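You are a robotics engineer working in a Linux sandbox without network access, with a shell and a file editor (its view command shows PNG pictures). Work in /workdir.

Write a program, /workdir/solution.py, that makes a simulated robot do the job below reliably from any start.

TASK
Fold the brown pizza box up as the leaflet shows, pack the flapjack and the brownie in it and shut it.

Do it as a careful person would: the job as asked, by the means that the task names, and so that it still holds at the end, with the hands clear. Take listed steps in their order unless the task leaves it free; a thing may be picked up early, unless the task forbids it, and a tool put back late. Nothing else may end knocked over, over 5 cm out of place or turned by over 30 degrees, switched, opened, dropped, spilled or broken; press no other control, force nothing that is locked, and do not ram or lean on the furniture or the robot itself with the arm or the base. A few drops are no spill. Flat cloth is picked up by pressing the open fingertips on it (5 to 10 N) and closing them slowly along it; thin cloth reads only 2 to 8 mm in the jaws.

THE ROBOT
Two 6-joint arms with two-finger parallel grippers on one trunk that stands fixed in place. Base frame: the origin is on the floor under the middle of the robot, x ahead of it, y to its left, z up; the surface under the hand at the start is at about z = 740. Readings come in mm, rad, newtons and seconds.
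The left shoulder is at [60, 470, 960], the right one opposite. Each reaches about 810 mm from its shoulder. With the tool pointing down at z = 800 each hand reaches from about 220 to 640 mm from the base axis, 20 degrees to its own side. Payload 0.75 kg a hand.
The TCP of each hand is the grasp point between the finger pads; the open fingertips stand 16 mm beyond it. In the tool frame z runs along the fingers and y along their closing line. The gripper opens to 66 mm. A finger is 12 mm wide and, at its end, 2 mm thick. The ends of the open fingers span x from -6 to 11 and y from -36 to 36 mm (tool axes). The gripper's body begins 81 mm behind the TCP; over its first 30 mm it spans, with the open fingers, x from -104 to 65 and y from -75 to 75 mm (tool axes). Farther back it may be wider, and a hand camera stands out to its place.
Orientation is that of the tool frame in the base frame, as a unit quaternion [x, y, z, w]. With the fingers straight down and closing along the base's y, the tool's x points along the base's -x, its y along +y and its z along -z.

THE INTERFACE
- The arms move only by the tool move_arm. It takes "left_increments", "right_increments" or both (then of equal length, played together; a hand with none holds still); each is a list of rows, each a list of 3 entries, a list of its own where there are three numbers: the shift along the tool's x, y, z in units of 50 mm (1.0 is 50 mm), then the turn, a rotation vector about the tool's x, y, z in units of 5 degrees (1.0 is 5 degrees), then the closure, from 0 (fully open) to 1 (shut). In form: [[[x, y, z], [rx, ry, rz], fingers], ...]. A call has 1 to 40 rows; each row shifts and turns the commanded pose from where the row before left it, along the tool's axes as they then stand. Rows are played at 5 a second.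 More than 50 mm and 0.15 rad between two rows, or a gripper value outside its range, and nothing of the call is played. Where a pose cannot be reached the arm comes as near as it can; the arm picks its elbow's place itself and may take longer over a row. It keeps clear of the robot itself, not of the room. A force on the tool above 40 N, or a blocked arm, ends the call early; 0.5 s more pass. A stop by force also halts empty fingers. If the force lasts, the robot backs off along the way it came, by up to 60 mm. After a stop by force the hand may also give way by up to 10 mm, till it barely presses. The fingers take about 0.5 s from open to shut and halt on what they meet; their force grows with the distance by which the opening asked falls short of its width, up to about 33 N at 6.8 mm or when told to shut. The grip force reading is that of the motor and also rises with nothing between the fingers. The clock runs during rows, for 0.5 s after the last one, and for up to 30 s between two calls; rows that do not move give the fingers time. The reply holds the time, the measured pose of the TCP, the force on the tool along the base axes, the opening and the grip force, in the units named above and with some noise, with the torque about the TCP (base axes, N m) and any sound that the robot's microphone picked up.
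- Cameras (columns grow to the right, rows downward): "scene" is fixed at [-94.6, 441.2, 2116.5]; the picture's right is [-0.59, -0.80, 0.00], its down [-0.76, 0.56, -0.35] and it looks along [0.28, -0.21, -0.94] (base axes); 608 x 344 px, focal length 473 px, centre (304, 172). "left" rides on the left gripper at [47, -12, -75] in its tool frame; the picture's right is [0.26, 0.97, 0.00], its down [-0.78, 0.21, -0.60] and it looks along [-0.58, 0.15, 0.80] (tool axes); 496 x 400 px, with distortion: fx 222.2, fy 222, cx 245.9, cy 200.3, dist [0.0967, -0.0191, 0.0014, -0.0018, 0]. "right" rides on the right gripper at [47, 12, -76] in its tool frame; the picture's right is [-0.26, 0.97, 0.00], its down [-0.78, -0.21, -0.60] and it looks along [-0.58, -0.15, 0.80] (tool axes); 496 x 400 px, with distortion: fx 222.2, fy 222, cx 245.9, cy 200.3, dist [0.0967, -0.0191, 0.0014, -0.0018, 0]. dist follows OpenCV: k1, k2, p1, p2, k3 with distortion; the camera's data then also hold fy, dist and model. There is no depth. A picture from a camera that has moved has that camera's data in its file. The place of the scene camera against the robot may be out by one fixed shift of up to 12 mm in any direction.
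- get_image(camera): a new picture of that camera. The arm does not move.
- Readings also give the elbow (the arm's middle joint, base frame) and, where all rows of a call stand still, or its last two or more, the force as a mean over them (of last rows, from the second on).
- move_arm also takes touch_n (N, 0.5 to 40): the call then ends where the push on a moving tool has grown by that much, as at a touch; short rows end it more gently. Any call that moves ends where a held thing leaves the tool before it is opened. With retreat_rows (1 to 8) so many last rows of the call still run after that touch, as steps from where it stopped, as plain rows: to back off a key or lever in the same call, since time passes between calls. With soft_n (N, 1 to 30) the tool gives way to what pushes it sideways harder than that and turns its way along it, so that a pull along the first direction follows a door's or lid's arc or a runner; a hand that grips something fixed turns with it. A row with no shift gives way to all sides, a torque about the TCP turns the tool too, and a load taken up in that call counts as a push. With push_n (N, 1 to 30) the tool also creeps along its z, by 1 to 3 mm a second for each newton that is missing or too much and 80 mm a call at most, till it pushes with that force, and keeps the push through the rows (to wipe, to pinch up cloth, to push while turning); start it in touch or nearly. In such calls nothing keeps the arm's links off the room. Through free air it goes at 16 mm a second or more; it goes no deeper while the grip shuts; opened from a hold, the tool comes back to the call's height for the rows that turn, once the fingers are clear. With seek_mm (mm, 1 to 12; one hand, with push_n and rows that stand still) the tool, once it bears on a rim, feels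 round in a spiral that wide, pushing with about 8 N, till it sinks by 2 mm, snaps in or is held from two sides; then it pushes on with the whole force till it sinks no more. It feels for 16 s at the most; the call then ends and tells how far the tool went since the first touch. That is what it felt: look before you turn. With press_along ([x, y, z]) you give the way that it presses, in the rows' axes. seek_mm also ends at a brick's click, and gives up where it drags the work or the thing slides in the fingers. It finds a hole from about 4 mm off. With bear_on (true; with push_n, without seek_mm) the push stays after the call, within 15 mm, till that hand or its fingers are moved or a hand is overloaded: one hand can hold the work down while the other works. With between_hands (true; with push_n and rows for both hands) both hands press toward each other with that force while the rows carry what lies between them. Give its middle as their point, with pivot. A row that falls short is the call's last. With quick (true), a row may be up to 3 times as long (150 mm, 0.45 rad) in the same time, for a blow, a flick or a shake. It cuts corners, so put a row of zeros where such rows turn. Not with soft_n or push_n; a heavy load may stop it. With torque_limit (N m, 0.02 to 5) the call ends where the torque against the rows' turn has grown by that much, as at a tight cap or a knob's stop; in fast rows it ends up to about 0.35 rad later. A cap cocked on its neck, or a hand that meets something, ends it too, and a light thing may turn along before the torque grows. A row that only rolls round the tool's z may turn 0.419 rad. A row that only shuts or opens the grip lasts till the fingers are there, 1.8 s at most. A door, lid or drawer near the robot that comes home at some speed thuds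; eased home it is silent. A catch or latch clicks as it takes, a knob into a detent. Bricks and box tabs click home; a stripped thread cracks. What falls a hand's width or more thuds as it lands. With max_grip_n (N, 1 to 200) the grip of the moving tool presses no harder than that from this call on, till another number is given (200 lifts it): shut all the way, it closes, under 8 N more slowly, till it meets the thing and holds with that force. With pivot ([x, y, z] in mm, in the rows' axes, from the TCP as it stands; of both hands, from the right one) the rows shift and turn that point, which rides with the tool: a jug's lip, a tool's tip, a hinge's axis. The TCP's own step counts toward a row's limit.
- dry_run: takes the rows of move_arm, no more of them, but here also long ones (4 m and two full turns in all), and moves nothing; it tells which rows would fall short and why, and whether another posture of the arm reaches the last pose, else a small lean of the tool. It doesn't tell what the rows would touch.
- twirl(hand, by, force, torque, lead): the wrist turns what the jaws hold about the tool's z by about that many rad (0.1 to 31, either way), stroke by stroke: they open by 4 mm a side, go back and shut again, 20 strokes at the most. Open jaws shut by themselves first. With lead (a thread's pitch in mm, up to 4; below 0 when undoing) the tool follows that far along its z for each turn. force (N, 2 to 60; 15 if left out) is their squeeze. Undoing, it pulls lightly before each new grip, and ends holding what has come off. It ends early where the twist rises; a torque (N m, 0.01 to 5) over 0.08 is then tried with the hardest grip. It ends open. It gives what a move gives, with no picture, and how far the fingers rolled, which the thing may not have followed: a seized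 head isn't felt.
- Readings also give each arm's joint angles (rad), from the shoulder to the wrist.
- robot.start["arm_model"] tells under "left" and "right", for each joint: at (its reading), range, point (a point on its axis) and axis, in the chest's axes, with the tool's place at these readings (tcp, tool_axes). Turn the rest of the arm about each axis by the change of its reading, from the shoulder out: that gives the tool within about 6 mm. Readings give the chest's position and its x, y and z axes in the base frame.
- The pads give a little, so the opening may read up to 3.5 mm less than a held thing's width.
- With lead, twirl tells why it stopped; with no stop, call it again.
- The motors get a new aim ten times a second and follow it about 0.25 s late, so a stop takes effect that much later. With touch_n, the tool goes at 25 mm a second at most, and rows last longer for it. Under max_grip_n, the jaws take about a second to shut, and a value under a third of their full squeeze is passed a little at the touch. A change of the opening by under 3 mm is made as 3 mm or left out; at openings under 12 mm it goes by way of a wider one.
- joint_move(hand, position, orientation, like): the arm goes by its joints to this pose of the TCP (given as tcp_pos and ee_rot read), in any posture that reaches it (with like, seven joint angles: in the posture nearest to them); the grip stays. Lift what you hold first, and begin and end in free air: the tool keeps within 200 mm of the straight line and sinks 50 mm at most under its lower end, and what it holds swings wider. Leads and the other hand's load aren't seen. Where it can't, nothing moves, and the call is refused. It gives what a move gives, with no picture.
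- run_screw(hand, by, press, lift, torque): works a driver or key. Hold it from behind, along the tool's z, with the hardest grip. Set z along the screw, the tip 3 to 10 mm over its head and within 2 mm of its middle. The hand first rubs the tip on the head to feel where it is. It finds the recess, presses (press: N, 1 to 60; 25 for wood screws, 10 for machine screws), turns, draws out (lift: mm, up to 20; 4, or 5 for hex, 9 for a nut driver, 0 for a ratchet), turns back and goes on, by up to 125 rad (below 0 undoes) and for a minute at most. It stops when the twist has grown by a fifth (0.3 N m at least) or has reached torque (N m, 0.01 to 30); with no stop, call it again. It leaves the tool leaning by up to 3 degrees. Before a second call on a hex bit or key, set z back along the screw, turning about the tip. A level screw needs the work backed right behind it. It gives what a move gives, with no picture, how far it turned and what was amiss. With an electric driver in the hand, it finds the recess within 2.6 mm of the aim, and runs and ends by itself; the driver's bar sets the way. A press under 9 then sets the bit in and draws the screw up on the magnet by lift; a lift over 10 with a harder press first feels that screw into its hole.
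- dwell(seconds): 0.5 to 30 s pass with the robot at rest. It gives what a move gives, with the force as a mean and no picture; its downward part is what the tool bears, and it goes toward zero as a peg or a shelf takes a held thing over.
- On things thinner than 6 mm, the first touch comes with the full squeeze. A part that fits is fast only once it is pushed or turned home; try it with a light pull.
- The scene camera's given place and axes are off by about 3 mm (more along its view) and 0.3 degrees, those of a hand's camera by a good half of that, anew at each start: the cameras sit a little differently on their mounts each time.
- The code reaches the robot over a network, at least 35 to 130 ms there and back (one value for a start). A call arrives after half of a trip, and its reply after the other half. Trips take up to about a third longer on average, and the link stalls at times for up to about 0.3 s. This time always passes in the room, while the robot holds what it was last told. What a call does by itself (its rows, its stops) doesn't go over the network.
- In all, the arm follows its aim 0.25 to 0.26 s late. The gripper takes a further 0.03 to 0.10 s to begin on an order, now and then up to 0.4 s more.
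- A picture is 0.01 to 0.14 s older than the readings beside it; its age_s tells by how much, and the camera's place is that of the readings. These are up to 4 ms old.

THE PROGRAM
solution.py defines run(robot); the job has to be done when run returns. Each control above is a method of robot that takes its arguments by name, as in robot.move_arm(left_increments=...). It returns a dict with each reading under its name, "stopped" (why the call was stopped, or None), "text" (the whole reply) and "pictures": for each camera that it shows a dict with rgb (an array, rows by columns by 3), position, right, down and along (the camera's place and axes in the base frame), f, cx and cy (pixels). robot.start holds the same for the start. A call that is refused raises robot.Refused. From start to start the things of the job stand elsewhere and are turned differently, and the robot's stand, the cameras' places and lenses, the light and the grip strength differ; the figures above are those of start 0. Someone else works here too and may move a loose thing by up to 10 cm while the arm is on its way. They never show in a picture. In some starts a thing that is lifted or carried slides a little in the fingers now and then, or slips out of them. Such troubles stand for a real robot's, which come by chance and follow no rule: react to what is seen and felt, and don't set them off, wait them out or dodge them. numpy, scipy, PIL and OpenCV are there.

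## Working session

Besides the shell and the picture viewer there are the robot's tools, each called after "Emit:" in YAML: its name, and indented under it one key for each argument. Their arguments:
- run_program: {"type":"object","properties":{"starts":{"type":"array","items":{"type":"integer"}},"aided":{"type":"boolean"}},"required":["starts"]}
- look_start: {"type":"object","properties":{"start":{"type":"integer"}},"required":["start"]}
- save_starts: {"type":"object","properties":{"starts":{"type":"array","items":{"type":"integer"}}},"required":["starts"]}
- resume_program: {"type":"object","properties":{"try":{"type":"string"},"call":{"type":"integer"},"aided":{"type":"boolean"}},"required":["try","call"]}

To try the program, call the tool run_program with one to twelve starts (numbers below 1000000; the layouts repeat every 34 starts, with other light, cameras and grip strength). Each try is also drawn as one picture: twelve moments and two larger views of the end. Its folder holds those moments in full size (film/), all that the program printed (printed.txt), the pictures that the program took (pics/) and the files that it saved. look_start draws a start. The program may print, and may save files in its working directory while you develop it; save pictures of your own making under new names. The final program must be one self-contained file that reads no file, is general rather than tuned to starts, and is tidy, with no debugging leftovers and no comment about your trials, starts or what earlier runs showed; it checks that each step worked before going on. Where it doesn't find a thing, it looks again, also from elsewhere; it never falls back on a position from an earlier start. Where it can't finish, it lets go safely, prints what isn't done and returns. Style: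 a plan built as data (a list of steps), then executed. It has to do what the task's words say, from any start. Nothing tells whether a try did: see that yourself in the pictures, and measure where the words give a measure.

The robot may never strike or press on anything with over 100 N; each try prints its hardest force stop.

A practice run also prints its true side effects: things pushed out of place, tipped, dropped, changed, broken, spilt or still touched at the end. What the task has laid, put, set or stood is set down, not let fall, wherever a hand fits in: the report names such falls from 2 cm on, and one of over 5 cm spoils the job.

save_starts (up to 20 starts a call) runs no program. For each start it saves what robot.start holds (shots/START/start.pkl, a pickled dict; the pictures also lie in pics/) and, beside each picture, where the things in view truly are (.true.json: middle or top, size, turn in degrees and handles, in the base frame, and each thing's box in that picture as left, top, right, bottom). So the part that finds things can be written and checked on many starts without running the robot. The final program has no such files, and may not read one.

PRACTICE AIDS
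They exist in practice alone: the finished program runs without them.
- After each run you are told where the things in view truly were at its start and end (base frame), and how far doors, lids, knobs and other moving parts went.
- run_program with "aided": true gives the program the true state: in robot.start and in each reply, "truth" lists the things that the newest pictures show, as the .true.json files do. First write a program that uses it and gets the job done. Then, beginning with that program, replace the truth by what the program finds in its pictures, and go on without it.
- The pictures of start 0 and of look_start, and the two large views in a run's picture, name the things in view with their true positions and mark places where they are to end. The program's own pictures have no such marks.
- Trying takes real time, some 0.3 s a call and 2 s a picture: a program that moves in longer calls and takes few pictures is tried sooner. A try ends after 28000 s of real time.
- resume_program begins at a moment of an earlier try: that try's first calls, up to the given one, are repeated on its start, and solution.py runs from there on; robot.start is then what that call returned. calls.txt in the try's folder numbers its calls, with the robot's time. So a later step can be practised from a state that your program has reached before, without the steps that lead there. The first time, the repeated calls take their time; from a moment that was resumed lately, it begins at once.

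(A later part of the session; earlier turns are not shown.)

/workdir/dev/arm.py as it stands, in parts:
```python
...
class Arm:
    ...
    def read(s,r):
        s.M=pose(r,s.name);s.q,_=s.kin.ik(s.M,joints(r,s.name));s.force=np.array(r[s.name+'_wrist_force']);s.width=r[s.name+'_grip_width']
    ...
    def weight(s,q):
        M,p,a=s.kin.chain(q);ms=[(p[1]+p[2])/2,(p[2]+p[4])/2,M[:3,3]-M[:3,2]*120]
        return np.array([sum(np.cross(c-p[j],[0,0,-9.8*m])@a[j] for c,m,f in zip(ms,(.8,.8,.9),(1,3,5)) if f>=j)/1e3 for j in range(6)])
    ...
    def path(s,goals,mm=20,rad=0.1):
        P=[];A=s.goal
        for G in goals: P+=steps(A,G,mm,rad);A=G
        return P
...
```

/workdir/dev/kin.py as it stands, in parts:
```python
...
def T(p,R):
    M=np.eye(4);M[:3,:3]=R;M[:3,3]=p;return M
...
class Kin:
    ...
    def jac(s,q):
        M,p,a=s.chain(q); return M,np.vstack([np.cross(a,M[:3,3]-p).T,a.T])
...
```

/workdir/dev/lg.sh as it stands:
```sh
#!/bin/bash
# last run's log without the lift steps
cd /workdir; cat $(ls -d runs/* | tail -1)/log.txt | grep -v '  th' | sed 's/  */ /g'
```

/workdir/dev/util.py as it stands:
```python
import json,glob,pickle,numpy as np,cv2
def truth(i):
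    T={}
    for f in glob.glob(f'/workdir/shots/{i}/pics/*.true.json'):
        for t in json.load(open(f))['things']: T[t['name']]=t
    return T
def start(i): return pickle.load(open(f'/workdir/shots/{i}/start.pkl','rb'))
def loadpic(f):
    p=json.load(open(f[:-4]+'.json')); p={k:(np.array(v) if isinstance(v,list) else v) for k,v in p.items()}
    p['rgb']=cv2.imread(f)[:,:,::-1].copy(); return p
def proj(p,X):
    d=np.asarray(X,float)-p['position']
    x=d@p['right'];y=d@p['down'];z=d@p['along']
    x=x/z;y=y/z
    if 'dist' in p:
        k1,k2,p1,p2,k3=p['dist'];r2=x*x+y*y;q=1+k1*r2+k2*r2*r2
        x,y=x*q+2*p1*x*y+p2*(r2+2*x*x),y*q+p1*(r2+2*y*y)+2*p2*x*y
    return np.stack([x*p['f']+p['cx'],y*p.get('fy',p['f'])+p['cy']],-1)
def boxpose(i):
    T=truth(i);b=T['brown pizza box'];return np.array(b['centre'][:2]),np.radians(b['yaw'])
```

Emit:
run_program:
  starts: [12]
  aided: true

```text
start 12: the program crashed; ended at 159 s after 120 calls; force stops 0; side effects: bake box lid is still touched; picture: runs/023_start12/film.png
truly, at the start (base frame, mm): brown pizza box middle [330.0, 9.0, 741.0], turned 0.0 degrees; flapjack middle [257.0, -355.0, 748.0], turned -143.0 degrees; brown pizza box inside top [330.0, 11.0, 743.0], turned 0.0 degrees; brownie middle [443.0, -264.0, 748.0], turned -76.0 degrees; brown pizza box back wall middle [329.0, 129.0, 741.0], turned to -0.0 degrees (shut 90.0, open 0.0); brown pizza box right side middle [445.0, 10.0, 741.0], turned to -0.0 degrees (shut 90.0, open 0.0); brown pizza box right back ear middle [444.0, 127.0, 741.0], turned to 0.0 degrees (shut 90.0, open 0.0); brown pizza box left side middle [214.0, 9.0, 741.0], turned to 0.0 degrees (shut 90.0, open 0.0); brown pizza box left back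 ear middle [214.0, 126.0, 741.0], turned to 0.0 degrees (shut 90.0, open 0.0); brown pizza box front wall middle [330.0, -111.0, 741.0], turned to -0.0 degrees (shut 90.0, open 0.0); brown pizza box lid middle [329.0, 244.0, 741.0], turned to 0.0 degrees (shut 90.0, open 0.0); brown pizza box right front ear middle [445.0, -108.0, 741.0], turned to -0.0 degrees (shut 90.0, open 0.0); brown pizza box wall top middle [330.0, -143.0, 741.0], turned to -0.0 degrees (shut 90.0, open 0.0); brown pizza box right lid wing middle [433.0, 248.0, 741.0], turned to 0.0 degrees (shut 90.0, open 0.0); brown pizza box left front ear middle [215.0, -109.0, 741.0], turned to -0.0 degrees (shut 90.0, open 0.0); brown pizza box left lid wing middle [224.0, 248.0, 741.0], turned to 0.0 degrees (shut 90.0, open 0.0)
truly, at the end (base frame, mm): brown pizza box middle [430.0, 19.0, 742.0], turned 9.0 degrees; flapjack middle [257.0, -355.0, 748.0], turned -143.0 degrees; brownie middle [443.0, -264.0, 748.0], turned -76.0 degrees; brown pizza box back wall middle [411.0, 138.0, 742.0], turned to -0.1 degrees (shut 90.0, open 0.0); brown pizza box lid middle [392.0, 251.0, 741.0], turned to 0.1 degrees (shut 90.0, open 0.0); brown pizza box left front ear middle [360.0, -112.0, 770.0], turned to 1.4 degrees (shut 90.0, open 0.0); brown pizza box left back ear middle [320.0, 120.0, 770.0], turned to -1.1 degrees (shut 90.0, open 0.0); brown pizza box right back ear middle [503.0, 150.0, 769.0], turned to -1.3 degrees (shut 90.0, open 0.0); brown pizza box left lid wing middle [288.0, 238.0, 742.0], turned to 0.1 degrees (shut 90.0, open 0.0); brown pizza box right lid wing middle [495.0, 271.0, 742.0], turned to 0.1 degrees (shut 90.0, open 0.0); brown pizza box left side middle [340.0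, 4.0, 770.0], turned to 80.4 degrees (shut 90.0, open 0.0); brown pizza box front wall middle [450.0, -100.0, 742.0], turned to 0.0 degrees (shut 90.0, open 0.0); brown pizza box wall top middle [455.0, -131.0, 742.0], turned to 1.2 degrees (shut 90.0, open 0.0); brown pizza box lid flap middle [374.0, 360.0, 742.0], turned to 0.0 degrees (shut 90.0, open 0.0); brown pizza box inner wall middle [460.0, -162.0, 743.0], turned to 1.3 degrees (shut 90.0, open 0.0); brown pizza box right side middle [521.0, 34.0, 770.0], turned to 78.9 degrees (shut 90.0, open 0.0)
truly, parts that move: brown pizza box back wall turns from 90 (shut) to 0 (open) degrees: -0 at the start, -0.1 to 0.9 on the way, -0.1 at the end; brown pizza box right side turns from 90 (shut) to 0 (open) degrees: -0 at the start, -0 to 135 on the way, 78.9 at the end; brown pizza box right back ear turns from 90 (shut) to 0 (open) degrees: 0 at the start, -1.4 to 0 on the way, -1.3 at the end; brown pizza box left side turns from 90 (shut) to 0 (open) degrees: 0 at the start, 0 to 136.8 on the way, 80.4 at the end; brown pizza box left back ear turns from 90 (shut) to 0 (open) degrees: 0 at the start, -4.3 to 0 on the way, -1.1 at the end; brown pizza box front wall turns from 90 (shut) to 0 (open) degrees: -0 at the start, -3.9 to -0 on the way, 0 at the end; brown pizza box lid turns from 90 (shut) to 0 (open) degrees: 0 at the start, 0 to 0.1 on the way, 0.1 at the end; brown pizza box right front ear turns from 90 (shut) to 0 (open) degrees: -0 at the start, -1.4 to -0 on the way, -1.3 at the end
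NO IK right [589.76 -59.55 840.  ]
Traceback (most recent call last):
  File "solution.py", line 234, in run
    x.ear(R,1,-1,orient(50,15));x.look('scene','right')
    ~~~~~^^^^^^^^^^^^^^^^^^^^^^
  File "solution.py", line 217, in ear
    g.jump(a,A(-70,100));g.go(a,A(-70),grip=1);s.show('ear',a)
    ~~~~~~^^^^^^^^^^^^^^
  File "solution.py", line 115, in jump
    if not qs: print('NO IK',a.name,G[:3,3]);raise RuntimeError
                                             ^^^^^^^^^^^^^^^^^^
RuntimeError
```

```bash
/workdir/dev/lg.sh
```

```text
30.3 push [-57.9 0.6 -0.4] F [-19.25 -4.18 -2. ] [367.0, 13.0] yaw3.0 
35.6 lifted [-50.1 5.6 24.6] F [-17.85 -2.35 1.7 ] [365.0, 11.0] yaw1.0 RS=26 
40.2 off [-68.7 2.9 32.2] F [3.86 2.9 1.6 ] [365.0, 11.0] yaw1.0 RS=10 
45.5 push [-54.2 -0.4 -0.8] F [-9.94 -2.27 0.6 ] [365.0, 11.0] yaw1.0 RS=9 
49.4 lifted [-42.2 -0.6 27.2] F [-13.45 -4.39 1.6 ] [365.0, 10.0] yaw1.0 RS=41 
53.5 over [32.7 -0.2 35.5] F [-4.49 -1.56 2.6 ] [365.0, 10.0] yaw1.0 RS=134 
61.1 held [32.8 0.2 35.2] F [-4.37 -1.17 1.9 ] [366.0, 10.0] yaw1.0 RS=135 rbe=-1 rfe=-1 
63.2 back [-18.5 1.4 42.6] F [2.67 3.16 0.6 ] [366.0, 10.0] yaw1.0 RS=79 rbe=-1 rfe=-1 
64.4 free [-28.7 -0.1 87.2] F [ 0.07 -0.5 -1.9 ] [366.0, 10.0] yaw1.0 RS=79 rbe=-1 rfe=-1 
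89.4 push [-56.5 1.5 0.8] F [-15.38 -4.2 5.2 ] [401.0, 18.0] yaw2.0 RS=79 rbe=-1 rfe=-1 
95.7 lifted [-2. -9.6 35.3] F [-0.08 0.4 -1.5 ] [401.0, 18.0] yaw2.0 RS=79 LS=3 rbe=-1 rfe=-1 
100.7 off [-4.1 -0.6 75.6] F [-0.12 -0.4 -1.9 ] [401.0, 18.0] yaw2.0 RS=79 LS=3 rbe=-1 rfe=-1 
107.2 push [-56.2 1. 0.8] F [-11.07 -1.67 2.4 ] [401.0, 18.0] yaw2.0 RS=79 LS=3 rbe=-1 rfe=-1 
111.8 lifted [-47.4 3. 28.1] F [-10.04 -0.91 -0.1 ] [401.0, 19.0] yaw2.0 RS=79 LS=32 rbe=-1 rfe=-1 
116.1 over [30.6 5.4 32.4] F [-3.85 -1.15 6.2 ] [401.0, 19.0] yaw2.0 RS=79 LS=135 rbe=-1 lbe=-2 rfe=-1 lfe=-2 
123.7 held [31. 5.8 31.9] F [-3.94 -0.85 5.2 ] [401.0, 19.0] yaw2.0 RS=79 LS=137 rbe=-1 lbe=-4 rfe=-1 lfe=-4 
125.8 back [-17. 0.9 41.4] F [ 1.6 2.64 -1.5 ] [401.0, 19.0] yaw2.0 RS=79 LS=80 rbe=-1 lbe=-1 rfe=-1 lfe=-1 
127.0 free [-25.3 -0.7 86.4] F [ 2.69 2.2 -1.7 ] [401.0, 19.0] yaw2.0 RS=79 LS=80 rbe=-1 lbe=-1 rfe=-1 lfe=-1 
142.9 ear [-132.1 -104.1 19.7] F [-0.55 -1.08 0.5 ] [405.0, 14.0, 742.0] yaw2.0 LS=80 rbe=-1 lbe=-1 lfe=-1 
146.9 ear60 [ -56.7 -112.6 18.4] F [-5.01 -4.47 1.4 ] [424.0, 18.0, 743.0] yaw8.0 tilt1 LS=113 BW=1 FW=-4 IW=1 WT=2 rbe=-1 lbe=-1 lfe=12 
149.1 ear108 [-52.2 -73.6 20.6] F [-4.57 -3.59 2.6 ] [430.0, 19.0] yaw9.0 LS=116 IW=1 WT=1 rbe=-1 lbe=-1 lfe=1 
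155.6 held [-51.9 -72.6 20.3] F [-3.27 -3.55 2. ] [430.0, 19.0, 742.0] yaw9.0 LS=116 IW=1 WT=1 rbe=-1 lbe=-1 lfe=1 
159.0 free [ -82.3 -126.7 101.7] F [-0.03 -0.6 -1.1 ] [430.0, 19.0, 742.0] yaw9.0 LS=80 IW=1 WT=1 rbe=-1 lbe=-1 lfe=1 
```

```bash
cd /workdir && grep '  th' runs/023_start12/log.txt | sed -n '11,19p' | cut -c1-110 | sed 's/  */ /g'; cat > /tmp/fit.py <<'EOF'
import sys;sys.path.insert(0,'/workdir/dev')
exec(open('/workdir/dev/kin.py').read());exec(open('/workdir/dev/arm.py').read())
from util import start
class Rb: start=start(12)
for h in('left','right'):
    a=Arm(Rb,h)
    D=np.array([[float(x) for x in l.split()[1:]] for f in sys.argv[1:] for l in open(f) if l.startswith(h)])
    qc,q,F,M,ld,way=D[:,1:7],D[:,7:13],D[:,13:16],D[:,16:19],D[:,19:22],D[:,22:28]
    tau=np.array([a.kin.jac(x)[1][:3].T@f/1e3+a.kin.jac(x)[1][3:].T@m for x,f,m in zip(q,F,M)])
    g=np.array([a.weight(x) for x in q])
    for j in range(6):
        A=np.c_[-tau[:,j],g[:,j],np.ones(len(q))];y=(qc-q)[:,j]*1e3;ok=np.abs(y)<200
        c=np.linalg.lstsq(A[ok],y[ok],rcond=None)[0];print(h,j,'give,sag,const',c,'res',np.std((y-A@c)[ok]).round(2),'range tau',tau[:,j].min().round(1),tau[:,j].max().round(1))
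EOF
python3 /tmp/fit.py runs/023_start12/trace.txt
```

```text
92.8 th9 [-54.9 1.9 12.7] F [-14.57 -4.03 -3.1 ] [401.0, 18.0] yaw2.0 RS=79 LS=12 rbe=-1 rfe=-1 
93.8 th13 [-53.9 3. 16.2] F [-14.48 -4.33 -2.2 ] [401.0, 18.0] yaw2.0 RS=79 LS=15 rbe=-1 rfe=-1 
94.7 th17 [-52.7 3.4 19.8] F [-15.68 -4.29 -1.4 ] [401.0, 18.0] yaw2.0 RS=79 LS=19 rbe=-1 rfe=-1 
95.7 th21 [-2. -9.6 35.3] F [-0.08 0.4 -1.5 ] [401.0, 18.0] yaw2.0 RS=79 LS=3 rbe=-1 rfe=-1 
108.3 th1 [-55.1 2.9 8.9] F [-10.37 -4.2 -1.9 ] [401.0, 19.0] yaw2.0 RS=79 LS=12 rbe=-1 rfe=-1 
109.5 th9 [-53.1 3.1 15.9] F [-10.09 -2.11 -3.3 ] [401.0, 19.0] yaw2.0 RS=79 LS=19 rbe=-1 rfe=-1 
110.7 th17 [-51. 2.9 22.1] F [-9.54 -0.93 -2.2 ] [401.0, 19.0] yaw2.0 RS=79 LS=26 rbe=-1 rfe=-1 
111.8 th23 [-47.4 3. 28.1] F [-10.04 -0.91 -0.1 ] [401.0, 19.0] yaw2.0 RS=79 LS=32 rbe=-1 rfe=-1 
left 0 give,sag,const [11.6   0.    0.58] res 4.18 range tau -2.9 3.3
left 1 give,sag,const [ 4.16 -3.01  6.32] res 5.08 range tau -19.1 0.9
left 2 give,sag,const [ 4.1  -6.24 11.97] res 6.13 range tau -12.1 0.8
left 3 give,sag,const [ 26.57 520.5   67.52] res 25.68 range tau -0.2 1.2
left 4 give,sag,const [ 10.9  -13.41   0.25] res 2.96 range tau -3.1 2.1
left 5 give,sag,const [   128.63 349426.03     72.14] res 30.72 range tau -0.1 0.2
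right 0 give,sag,const [12.37  0.   -0.92] res 5.29 range tau -6.9 6.5
right 1 give,sag,const [ 5.53 -2.86 -0.07] res 11.12 range tau -4.2 4.4
right 2 give,sag,const [  4.98   4.14 -22.81] res 5.34 range tau -5.4 6.4
right 3 give,sag,const [  8.62 -14.87   0.9 ] res 11.22 range tau -0.7 0.4
right 4 give,sag,const [  8.01 -10.94   0.02] res 5.24 range tau -4.2 3.6
right 5 give,sag,const [   72.31 25352.24    -1.18] res 11.12 range tau -0.2 0.1
```

```bash
cd /workdir; ls; wc -l dev/*.py; cat dev/kin.py
```

```text
dev
pics
runs
shots
solution.py
start0
   64 dev/arm.py
    9 dev/base.py
   21 dev/exp.py
   55 dev/flatfit.py
   60 dev/kin.py
   17 dev/mont.py
   76 dev/ops0.py
   20 dev/util.py
  322 total
import numpy as np
from scipy.spatial.transform import Rotation as Rot
np.set_printoptions(precision=2,suppress=True,linewidth=200)
def rotv(v):
    v=np.asarray(v,float); a=np.linalg.norm(v)
    if a<1e-12: return np.eye(3)
    x,y,z=v/a; K=np.array([[0,-z,y],[z,0,-x],[-y,x,0]])
    return np.eye(3)+np.sin(a)*K+(1-np.cos(a))*K@K
def logr(R): return Rot.from_matrix(R).as_rotvec()
def T(p,R):
    M=np.eye(4);M[:3,:3]=R;M[:3,3]=p;return M
USE=[0,1,3,4,5,6]
class Kin:
    def __init__(s,m,chest):
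        s.at=np.array(m['at'])[USE]; s.rng=np.array(m['range'])[USE]
        s.pt=np.array(m['point'])[USE]+chest; s.ax=np.array(m['axis'])[USE]; s.ax/=np.linalg.norm(s.ax,axis=1)[:,None]
        s.T0=T(np.array(m['tcp'])+chest,Rot.from_matrix(np.array(m['tool_axes']).T).as_matrix())
    def chain(s,q):
        M=np.eye(4);pts=[];axs=[]
        for j in range(6):
            pts.append(M[:3,:3]@s.pt[j]+M[:3,3]);axs.append(M[:3,:3]@s.ax[j])
            R=rotv(s.ax[j]*(q[j]-s.at[j])); M=M@T(s.pt[j]-R@s.pt[j],R)
        return M@s.T0,np.array(pts),np.array(axs)
    def fk(s,q): return s.chain(q)[0]
    def jac(s,q):
        M,p,a=s.chain(q); return M,np.vstack([np.cross(a,M[:3,3]-p).T,a.T])
    def ik(s,G,q):
        q=np.array(q,float);W=np.array([1,1,1,200,200,200.])
        for i in range(60):
            M,J=s.jac(q); e=np.r_[G[:3,3]-M[:3,3],logr(G[:3,:3]@M[:3,:3].T)]*W
            if np.linalg.norm(e)<0.01: break
            J=J*W[:,None]; d=np.linalg.solve(J.T@J+25*np.eye(6),J.T@e); d*=min(1,0.4/np.abs(d).max())
            q=np.clip(q+d,s.rng[:,0],s.rng[:,1])
        return q,np.linalg.norm(e)
    def postures(s,G):
        """Both elbow-up joint solutions (wrist bent either way) for the tool pose G."""
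        side=-s.ax[0,2]; w=G[:3,3]-199.8*G[:3,2]-s.pt[1]
        r=np.hypot(w[0],w[1]); d=np.hypot(r,w[2])
        if not 120<d<604: return []
        rise=np.arctan2(w[2],r); up=rise+np.arccos((305.9**2+d*d-300**2)/(2*305.9*d)); fore=rise-np.arccos((300**2+d*d-305.9**2)/(600*d))
        q1=1.375-up; q=np.array([-side*np.arctan2(w[1],w[0]),q1,np.pi/2-fore-q1,0,0,0])
        M,p,a=s.chain(q); z=a[3]; y=a[4]; F=np.array([np.cross(y,z),y,z]).T
        e=Rot.from_matrix(F.T@G[:3,:3]@M[:3,:3].T@F).as_euler('ZYZ'); out=[]
        for e in (e,np.array([e[0]+np.pi,-e[1],e[2]+np.pi])):
            q[3:]=(e*[1,1,np.sign(a[5]@z)]+np.pi)%(2*np.pi)-np.pi
            if (q>s.rng[:,0]).all() and (q<s.rng[:,1]).all(): out.append(q.copy())
        return out
def pose(r,h): return T(r[h+'_tcp_pos'],Rot.from_quat(r[h+'_ee_rot']).as_matrix())
def joints(r,h): return np.array(r[h+'_joint angles'])[USE]
def row(A,B,g):
    D=np.linalg.inv(A)@B; return [(D[:3,3]/50).tolist(),(np.degrees(logr(D[:3,:3]))/5).tolist(),float(g)]
def interp(A,B,n):
    rv=logr(A[:3,:3].T@B[:3,:3])
    return [T(A[:3,3]+(B[:3,3]-A[:3,3])*k/n,A[:3,:3]@rotv(rv*k/n)) for k in range(1,n+1)]
def steps(A,B,mm=30,rad=0.12):
    return interp(A,B,max(1,int(np.ceil(max(np.linalg.norm(B[:3,3]-A[:3,3])/mm,np.linalg.norm(logr(A[:3,:3].T@B[:3,:3]))/rad)))))
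def orient(az,tilt,roll=0):
    "fingers lean toward azimuth az by tilt from straight down; roll 0: closing line level and across az"
    Rz=rotv([0,0,np.radians(az)])
    return Rz@rotv([0,-np.radians(tilt),0])@np.diag([-1.,1,-1])@rotv([0,0,np.radians(roll)])
```

```bash
cd /workdir; cat dev/arm.py dev/exp.py
```

```text
SAG=np.array([0,-2.6,-3.0,-6,-3,0])*1e-3
PLAY=np.array([4.2,0.7,2.5,3.4,3.0,6.0])*1e-3
PLAY_LOAD=np.array([0,1.6,2.2,0,0,0])*1e-3
GIVE=np.array([7,4,5,11,9.5,30])*1e-3
TIP=T([5,0,16],np.eye(3))
inv=np.linalg.inv
class Arm:
    def __init__(s,robot,name):
        s.robot=robot;s.name=name;s.kin=Kin(robot.start['arm_model'][name],np.array([0,0,960.]))
        s.off=np.zeros(6);s.fix=np.eye(4);s.grip=0.;s.cmd=None;s.way=np.zeros(6);s.read(robot.start);s.goal=s.tip();s.qgoal=s.q;s.trim=np.zeros(6);s.load=np.zeros(3)
    def read(s,r):
        s.M=pose(r,s.name);s.q,_=s.kin.ik(s.M,joints(r,s.name));s.force=np.array(r[s.name+'_wrist_force']);s.width=r[s.name+'_grip_width']
    def tip(s): return s.kin.fk(s.q+s.off)@s.fix@TIP
    def weight(s,q):
        M,p,a=s.kin.chain(q);ms=[(p[1]+p[2])/2,(p[2]+p[4])/2,M[:3,3]-M[:3,2]*120]
        return np.array([sum(np.cross(c-p[j],[0,0,-9.8*m])@a[j] for c,m,f in zip(ms,(.8,.8,.9),(1,3,5)) if f>=j)/1e3 for j in range(6)])
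    def solve(s,G,q):
        q,e=s.kin.ik(G@inv(TIP)@inv(s.fix),q+s.off); return q-s.off,e
    def command(s,q):
        g=s.weight(q);M,J=s.kin.jac(q);tau=(J[:3].T@s.load+J[3:].T@np.cross(M[:3,:3]@TIP[:3,3],s.load))/1e3
        return s.kin.fk(q+SAG*g+GIVE*tau+s.way*(PLAY+PLAY_LOAD*np.abs(g))+s.trim)
    def rows(s,poses,grip=None,load=None):
        out=[];l0=s.load;l1=l0 if load is None else np.array(load,float)
        if grip is not None: s.grip=grip
        for k,G in enumerate(poses):
            s.load=l0+(l1-l0)*(k+1)/len(poses)
            q,e=s.solve(G,s.qgoal)
            if e>1: print('UNREACHABLE',s.name,G[:3,3],round(e,1))
            s.way=np.clip(s.way+(q-s.qgoal)/0.002,-1,1);s.qgoal=q;s.goal=G
            C=s.command(q)
            for P in steps(s.cmd,C,48,0.145): out.append(row(s.cmd,P,s.grip));s.cmd=P
        return out
    def path(s,goals,mm=20,rad=0.1):
        P=[];A=s.goal
        for G in goals: P+=steps(A,G,mm,rad);A=G
        return P
class Rig:
    def __init__(s,robot):
        s.robot=robot;s.L=Arm(robot,'left');s.R=Arm(robot,'right');s.r=robot.start;s.jumping=False
    def take(s,r):
        s.r=r;s.L.read(r);s.R.read(r)
        with open('trace.txt','a') as f:
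            for a in (s.L,s.R):
                if a.cmd is not None and not s.jumping: print(a.name,r['time_s'],*np.r_[a.kin.ik(a.cmd,a.q)[0],a.q,a.force,r[a.name+'_wrist_torque'],a.load,a.way].round(5),file=f)
        if r['stopped']: print('STOPPED',r['stopped'])
        for line in r['text'].split('\n'):
            if line and not line.startswith(('left_','right_','time_s','chest','left joints','right joints')): print('TEXT',r['time_s'],line[:200])
    def play(s,rows,**kw):
        n=max(len(v) for v in rows.values())
        for a,v in rows.items(): v+=[[[0,0,0],[0,0,0],a.grip]]*(n-len(v))
        for i in range(0,n,40): s.take(s.robot.move_arm(**{a.name+'_increments':v[i:i+40] for a,v in rows.items()},**kw))
    def go(s,a,*goals,mm=20,grip=None,load=None,**kw): s.play({a:a.rows(a.path(goals,mm),grip,load)},**kw)
    def jump(s,a,G,seed=None):
        qs=[q-a.off for q in a.kin.postures(G@inv(TIP)@inv(a.fix))]
        if not qs: print('NO IK',a.name,G[:3,3]);raise RuntimeError
        q,e=a.solve(G,min(qs,key=lambda q:abs(q[3])) if seed is None else seed)
        a.way=np.sign(q-a.q);C=a.command(q)
        a.cmd=C
        s.take(s.robot.joint_move(hand=a.name,position=C[:3,3].tolist(),orientation=Rot.from_matrix(C[:3,:3]).as_quat().tolist(),like=np.insert(q,2,0).tolist()))
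        a.cmd=C;a.goal=G;a.qgoal=q
    def press(s,a,G,force):
        s.go(a,T(G[:3,3]+[0,0,8],G[:3,:3]));s.go(a,T(G[:3,3]+[0,0,-3],G[:3,:3]),mm=4);s.go(a,a.goal,a.goal,load=[0,0,-force])
    def snap(s,*cams):
        for c in cams: s.r=s.r|s.robot.get_image(camera=c)
REF={'':(0,0),'right side':(86.5,0),'left side':(-86.5,0),'back wall':(0,91.5),'front wall':(0,-91.5)}
SHORT={'right side':'RS','left side':'LS','back wall':'BW','front wall':'FW','inner wall':'IW','wall top':'WT','lid':'LID','right back ear':'rbe','left back ear':'lbe','right front ear':'rfe','left front ear':'lfe','lid flap':'FL','right lid wing':'rw','left lid wing':'lw'}
def true_frame(truth):
    t={x['name'][16:]:x for x in truth if x['name'].startswith('brown pizza box')}
    A=np.array([REF[k] for k in REF if k in t]);B=np.array([t[k].get('pivot',t[k]['centre'])[:2] for k in REF if k in t])
    if len(A)<2: return T(np.r_[t['']['centre'][:2],740],rotv([0,0,np.radians(t['']['yaw'])]))
    a=A-A.mean(0);b=B-B.mean(0);ang=np.arctan2((a[:,0]*b[:,1]-a[:,1]*b[:,0]).sum(),(a*b).sum());R=rotv([0,0,ang])
    return T(np.r_[B.mean(0)-R[:2,:2]@A.mean(0),740],R)
def state(truth):
    t={x['name'][16:]:x for x in truth if x['name'].startswith('brown pizza box')}
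    b=t.get('');return (f"box{b['centre']} yaw{b['yaw']} tilt{b['tilt']} " if b else '')+' '.join(f"{SHORT[k]}={t[k]['now']:.0f}" for k in SHORT if k in t and abs(t[k]['now'])>.5)
CAL12={'left':[-27,21,-30,24,72,5,15,1,-71,7,1,-5],'right':[-14,5,1,13,21,13,-5,15,-9,-1,-1,13]}
def cal12(rig):
    for a in(rig.L,rig.R):
        x=np.array(CAL12[a.name])/1e3;a.off=x[:6];a.fix=T(x[6:9]*100,rotv(x[9:12]));a.goal=a.tip();a.cmd=a.command(a.q);a.grip=float(a.width<30)
def aim(az,tilt,push):
    "fingers toward az by tilt; tool +y as near to the push azimuth as can be"
    d=orient(az,tilt)[:,2];n=np.array([np.cos(np.radians(push)),np.sin(np.radians(push)),0]);h=np.cross([0,0,1],n)
    y=np.cross(h,d);y*=np.sign(y@n)/np.linalg.norm(y);return np.array([np.cross(y,d),y,d]).T
def ang(truth,name):
    return next((x['now'] for x in truth if x['name']=='brown pizza box '+name),None)
```

```bash
cd /workdir; cat dev/ops0.py; echo ------; cat /tmp/e.py; echo -----; cat dev/lg.sh; cat dev/flatfit.py
```

```text
UP=np.array([0,0,1.])
def unit(v): return np.asarray(v,float)/np.linalg.norm(v)
def leaning(lean,side,flip=1):
    "hinge frame (x = push): fingers lean toward x and y; tool y = flip * push"
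    d=unit([np.tan(np.radians(lean)),np.tan(np.radians(side)),-1]);y=unit(np.cross([0,1,0],d));y*=flip*np.sign(y[0])
    return np.array([np.cross(y,d),y,d]).T
def hinge(u,v,push): return T([u,v,0],rotv([0,0,np.radians(push)]))
class X:
    def __init__(s,robot):
        s.robot=robot;s.g=Rig(robot);cal12(s.g);s.log=open('log.txt','w');s.B=None;s.pt=np.zeros(3);s.F=np.eye(4)
    def look(s,*cams):
        s.g.snap(*cams);s.B=true_frame(s.g.r['truth'])
    def at(s,a): return (inv(s.F)@a.tip()@T(s.pt,np.eye(3)))[:3,3]
    def show(s,tag,a): print(s.g.r['time_s'],tag,s.at(a).round(1),'F',s.F[:3,:3].T@a.force,state(s.g.r['truth']).replace(', 741.0','').replace('tilt0 ','')[3:],s.g.r['stopped'] or '',file=s.log,flush=True)
    def P(s,u,v,z,az,tilt,roll=0): return s.B@T([u,v,z],orient(az,tilt,roll))
    def up(s,a,h=90,**kw):
        s.g.go(a,a.goal,load=[0,0,0]);s.g.go(a,T(np.r_[a.goal[:2,3],740+h],a.goal[:3,:3]),**kw)
    def park(s,a):
        sg=1 if a.name=='left' else -1;s.up(a,150);s.g.jump(a,T([330,sg*260,920],orient(-sg*45,10)))
    def hold(s,a,u,v,az,tilt,roll=0,f=26,side=(0,0)):
        g=s.g;g.jump(a,s.P(u,v,110,az,tilt,roll));g.go(a,s.P(u,v,20,az,tilt,roll),grip=1);g.press(a,s.P(u,v,6,az,tilt,roll),f)
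        if any(side): g.go(a,a.goal,load=s.B[:3,:3]@[side[0],side[1],-f])
    def drag(s,a,to):
        g=s.g;d=np.r_[to,0]-np.r_[s.B[:2,3],0];g.go(a,a.tip(),load=[0,0,-5]);g.go(a,T(a.goal[:3,3]+d,a.goal[:3,:3]),mm=8,load=unit(d)*4+[0,0,-5]);g.go(a,a.tip(),load=[0,0,0])
    def setup(s,H,O,flip):
        s.F=F=s.B@H;s.pt=pt=np.array([-5*np.sign(O[2,0])*(abs(O[2,0])>.05),-34*flip,0])
        def Q(x,z): return F@T([x,0,z],O)@T(-pt,np.eye(3))
        def A(th,r): t=np.radians(th);return Q(-r*np.cos(t),r*np.sin(t))
        def ld(th,f,ft=0): t=np.radians(th);return F[:3,:3]@[f*np.cos(t)+ft*np.sin(t),0,-f*np.sin(t)+ft*np.cos(t)]
        return Q,A,ld
    def lift(s,a,Q,A,ld,r,N,top,lead,step=5):
        g=s.g
        g.go(a,Q(-r-14,a.goal[2,3]-740),Q(-r-12,20));g.go(a,Q(-r-9,4),mm=12);g.go(a,Q(-r-9,0))
        g.go(a,Q(-r,0),mm=3);g.go(a,a.goal,a.goal,a.goal,load=ld(0,N)+[0,0,-1]);s.show('push',a)
        for k in range(16):
            p=s.at(a);th=np.degrees(np.arctan2(p[2],-p[0]));rad=np.hypot(p[2],p[0])
            if rad<r-22 or th>top: break
            g.go(a,A(th+step*57/r,rad),mm=3,load=ld(th+lead,N,(min(0.33*(th+lead+3),5)+2)*min(1,57/r)));s.show(f' th{th:.0f}',a)
        s.show('lifted',a);return th,rad
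    def crease(s,a,H,r,O,flip,top,N=20,wait=7):
        g=s.g;Q,A,ld=s.setup(H,O,flip)
        g.jump(a,Q(-r-12,90));a.grip=0
        th,rad=s.lift(a,Q,A,ld,r,N,23,0);g.take(s.robot.dwell(seconds=3))
        g.go(a,A(th,r+18),load=[0,0,0]);s.show('off',a)
        th,rad=s.lift(a,Q,A,ld,r,N*.7,28,10,8);rr=r-12
        g.go(a,A(50,rr),load=ld(50,0,4),mm=8)
        g.go(a,*[A(t,rr) for t in np.arange(58,top,8)],A(top,rr),mm=10,load=ld(top,0,4));s.show('over',a)
        g.take(s.robot.dwell(seconds=wait));s.show('held',a)
        g.go(a,*[A(t,rr) for t in np.arange(top,top*.58-15,-10)],load=[0,0,0]);s.show('back',a)
        g.go(a,Q(s.at(a)[0]-8,r+30));s.show('free',a)
    def front(s,a,side,flip):
        g=s.g;H=hinge(0,-91.5,90);O=leaning(10,side,flip);Q,A,ld=s.setup(H,O,flip);r=120
        g.jump(a,Q(-r-12,90));a.grip=0
        th,rad=s.lift(a,Q,A,ld,r,11,28,0,8);g.take(s.robot.dwell(seconds=3))
        g.go(a,A(th,r+25),load=[0,0,0]);s.show('off',a)
        th,rad=s.lift(a,Q,A,ld,r,7,25,10,14)
        g.go(a,A(45,100),load=ld(45,0,2));s.show('45',a)
        g.go(a,A(60,100),A(75,100),load=ld(75,0,2));s.show('75',a)
        g.go(a,A(95,100),load=ld(90,0,2));g.take(s.robot.dwell(seconds=3));s.show('95',a);s.look('scene','left','right')
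        g.go(a,A(70,100),A(45,105),A(42,150),Q(-150,140),load=[0,0,0]);s.show('free',a)
    def roll(s,a,side,flip):
        g=s.g;s.F=F=s.B@hinge(0,-91.5,90)
        def to(x,z,w,lean,f=0,**kw):
            s.pt=np.array([0,flip*w/2,0]);g.go(a,F@T([x,0,z],leaning(lean,side,flip))@T(-s.pt,np.eye(3)),mm=10,grip=1-w/66,load=F[:3,:3]@np.array(f if f else [0,0,0]),**kw);s.show(f'roll {x} {z} {w}',a)
        to(-110,140,66,10);to(-100,80,66,10);to(-50,92,66,10,[2,0,1]);to(-5,100,66,10,[2,0,0]);to(33,88,66,10,[3,0,-2]);s.look('left','right')
        to(45,60,66,10,[2,0,-4]);s.look('left','right');to(43,42,58,10,[0,0,-4]);to(38,33,42,8,[2,0,-4]);s.look('left','right')
        to(28,26,30,4,[3,0,-3]);to(18,22,20,0,[4,0,-1]);to(9,22,4,0,[4,0,0]);g.go(a,a.goal,a.goal,a.goal,grip=1);s.show('squeezed',a);print(a.width,file=s.log);s.look('left','right')
        to(12,22,22,0);to(12,100,22,0);s.look('left','right','scene');s.show('rolled',a)
    def ear(s,a,su,sv,O,top=108,r=44,z=20,wait=6):
        g=s.g;s.F=s.B;s.pt=np.zeros(3)
        def A(th,z=z): t=np.radians(th);return s.B@T([su*(86.5+z*.17-r*np.sin(t)),sv*(88.3+r*np.cos(t)),z],O)
        g.jump(a,A(-70,100));g.go(a,A(-70),grip=1);s.show('ear',a)
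        for lo,hi in((-50,60),(60,top)):
            g.go(a,*[A(t) for t in np.linspace(lo,hi,8)],mm=10);s.show(f'ear{hi}',a)
        g.take(s.robot.dwell(seconds=wait));s.show('held',a)
        g.go(a,*[A(t) for t in np.arange(top,25,-15)]);g.go(a,A(30,100));s.show('free',a)
------
def run(robot):
    x=X(robot);g=x.g;L,R=g.L,g.R;x.B=true_frame(robot.start['truth'])
    g.jump(R,x.P(30,-260,200,60,20));x.look('scene','right')
    x.hold(L,0,-10,-70,40,f=5);x.drag(L,[372,30]);x.up(L);x.look('scene','left')
    x.hold(L,-25,25,-80,35,side=(9,0));x.look('scene','right')
    x.crease(R,hinge(86.5,-20,180),57.5,leaning(8,-35,-1),-1,139)
    x.park(R);x.look('scene','right')
    x.drag(L,[408,30]);x.up(L);x.look('scene','left')
    x.hold(L,20,30,-85,30,side=(-9,0));x.look('scene','right')
    x.crease(R,hinge(-86.5,-25,0),57.5,leaning(8,33,1),1,139)
    x.park(R);x.look('scene','right');x.up(L);x.hold(L,0,170,-70,40,f=12);x.look('scene','left')
    x.ear(R,-1,-1,orient(60,10));x.look('scene','right')
    x.ear(R,1,-1,orient(50,15));x.look('scene','right')
    x.park(L);x.hold(R,0,-170,60,30,f=12);x.look('scene','right')
    x.ear(L,-1,1,orient(-60,10));x.look('scene','left')
    x.ear(L,1,1,orient(-40,15));x.look('scene','left')
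    x.park(R);x.park(L);x.look('scene','left','right');x.show('ears',R)
    x.hold(L,0,55,-90,30,-90,f=22,side=(0,-3));x.look('scene','left','right')
    x.front(R,-10,1)
    x.roll(R,-10,1)
-----
#!/bin/bash
# last run's log without the lift steps
cd /workdir; cat $(ls -d runs/* | tail -1)/log.txt | grep -v '  th' | sed 's/  */ /g'
from util import *
from kin import *
from scipy.ndimage import map_coordinates as mc
half=[(0,-211.5),(34,-211.5),(35,-214.5),(63,-214.5),(64,-211.5),(83,-211.5),(83,-148.5),(88,-148.5),(88,-147.5),(134,-147.5),(142.5,-130),(142.5,-88.5),(144,-88.5),(144,88.5),(142.5,88.5),(142.5,130),(134,147.5),(88,147.5),(82,149),(82,155),(92,157),(104,164),(116,178),(125,192),(132,208),(132,298),(82,316),(82,322),(77,322),(67,372),(0,372)]
outline=np.array(half+[(-x,y) for x,y in half[-2:0:-1]])
def samples(poly,step=5):
    P=[];N=[]
    for a,b in zip(poly,np.roll(poly,-1,0)):
        L=np.linalg.norm(b-a)
        if L<9: continue
        t=(b-a)/L
        for s in np.linspace(3,L-3,max(2,int(L/step))): P.append(a+t*s);N.append([t[1],-t[0]])
    return np.array(P),np.array(N)
def camT(p): return T(p['position'],Rot.from_matrix(np.array([p['right'],p['down'],p['along']]).T).as_matrix())
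def pr(p,C,X):
    d=(X-C[:3,3])@C[:3,:3]; z=np.maximum(d[...,2],1);x=d[...,0]/z;y=d[...,1]/z
    if 'dist' in p:
        k1,k2,p1,p2,k3=p['dist'];r2=np.minimum(x*x+y*y,3);q=1+k1*r2+k2*r2*r2
        x,y=x*q+2*p1*x*y+p2*(r2+2*x*x),y*q+p1*(r2+2*y*y)+2*p2*x*y
    return np.stack([x*p['f']+p['cx'],y*p.get('fy',p['f'])+p['cy']],-1)
def chroma(p):
    im=p['rgb'].astype(np.float32); s=im.sum(2)
    return cv2.GaussianBlur((im[...,0]-im[...,2])/(s+30),(0,0),0.8),cv2.GaussianBlur(s/3,(0,0),0.8)
def fit(p,C,outline=outline,ranges=(30,30,20,12,8,5,3,3,3)):
    ch,br=chroma(p);H,W=ch.shape
    P,N=samples(outline)
    for rg in ranges:
        vis=((C[:2,3]-P)*N).sum(1)>0
        X=np.c_[P,np.where(vis,0.,3.)];X2=X+np.c_[N,0*N[:,0]]; Xt=X+np.c_[-N[:,1],N[:,0],0*N[:,0]]
        u=pr(p,C,X);t=pr(p,C,Xt)-u;n=np.c_[t[:,1],-t[:,0]];n/=np.linalg.norm(n,axis=1)[:,None]+1e-9;n*=np.sign(((pr(p,C,X2)-u)*n).sum(1))[:,None]
        s=np.arange(-rg-3,rg+3.01,0.5);U=u[:,None]+n[:,None]*s[None,:,None]
        c=mc(ch,[U[...,1],U[...,0]],order=1,cval=np.nan);b=mc(br,[U[...,1],U[...,0]],order=1,cval=np.nan)
        g=c[:,4:-8]-c[:,8:-4]; big=c[:,:-12]-c[:,12:]
        g=np.where((big>0.07)&(b[:,12:]>55)&(b[:,:-12]>55),g,0);g=np.nan_to_num(g)
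        k=g.argmax(1);i=np.arange(len(k));ok=(g[i,k]>0.03)&(k>0)&(k<g.shape[1]-1)
        k=np.clip(k,1,g.shape[1]-2);den=g[i,k-1]-2*g[i,k]+g[i,k+1];d=s[6:-6][k]+0.25*np.clip((g[i,k-1]-g[i,k+1])/np.minimum(den,-1e-9),-2,2)
        if ok.sum()<15: return C,0,9,None
        tgt=(u+n*d[:,None])[ok];n=n[ok];X=X[ok]
        for it in range(4):
            def res(x): return ((pr(p,C@T(x[:3],rotv(x[3:])),X)-tgt)*n).sum(1)
            r=res(np.zeros(6));h=np.array([.1]*3+[1e-3]*3);J=np.array([(res(e*h)-r)/h[j] for j,e in enumerate(np.eye(6))]).T
            w=1/(1+(r/max(0.5,rg/5))**2);A=J.T@(J*w[:,None]);x=-np.linalg.solve(A+np.diag([1/8**2]*3+[1/.08**2]*3)*(max(1,rg/3)**2),J.T@(w*r));C=C@T(x[:3],rotv(x[3:]))
    return C,int((np.abs(r)<1).sum()),float(np.sqrt(np.median(r*r))),A*0.15/0.3**2
def draw(p,C,outline=outline):
    im=p['rgb'][:,:,::-1].copy();P,N=samples(outline,3)
    for u in pr(p,C,np.c_[P,P[:,0]*0+3]):
        if 0<=u[0]<im.shape[1]-1 and 0<=u[1]<im.shape[0]-1: im[int(u[1]+.5),int(u[0]+.5)]=(0,0,255)
    return im
def true_box(truth):
    "box frame from the true places of its parts"
    t={x['name'][16:]:x for x in truth if x['name'].startswith('brown pizza box')}
    ref={'':(0,0),'right side':(86.5,0),'left side':(-86.5,0),'back wall':(0,91.5),'front wall':(0,-91.5),'inner wall':(0,-155.4),'wall top':(0,-148.6),'lid':(0,148.6),'right back ear':(115.6,88.2),'left back ear':(-115.6,88.2),'right front ear':(115.6,-88.2),'left front ear':(-115.6,-88.2),'lid flap':(0,322)}
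    A=np.array([ref[k] for k in ref if k in t]);B=np.array([t[k].get('pivot',t[k]['centre'])[:2] for k in ref if k in t])
    a=A-A.mean(0);b=B-B.mean(0);ang=np.arctan2((a[:,0]*b[:,1]-a[:,1]*b[:,0]).sum(),(a*b).sum());R=rotv([0,0,ang])
    return T(np.r_[B.mean(0)-R[:2,:2]@A.mean(0),740],R)
```

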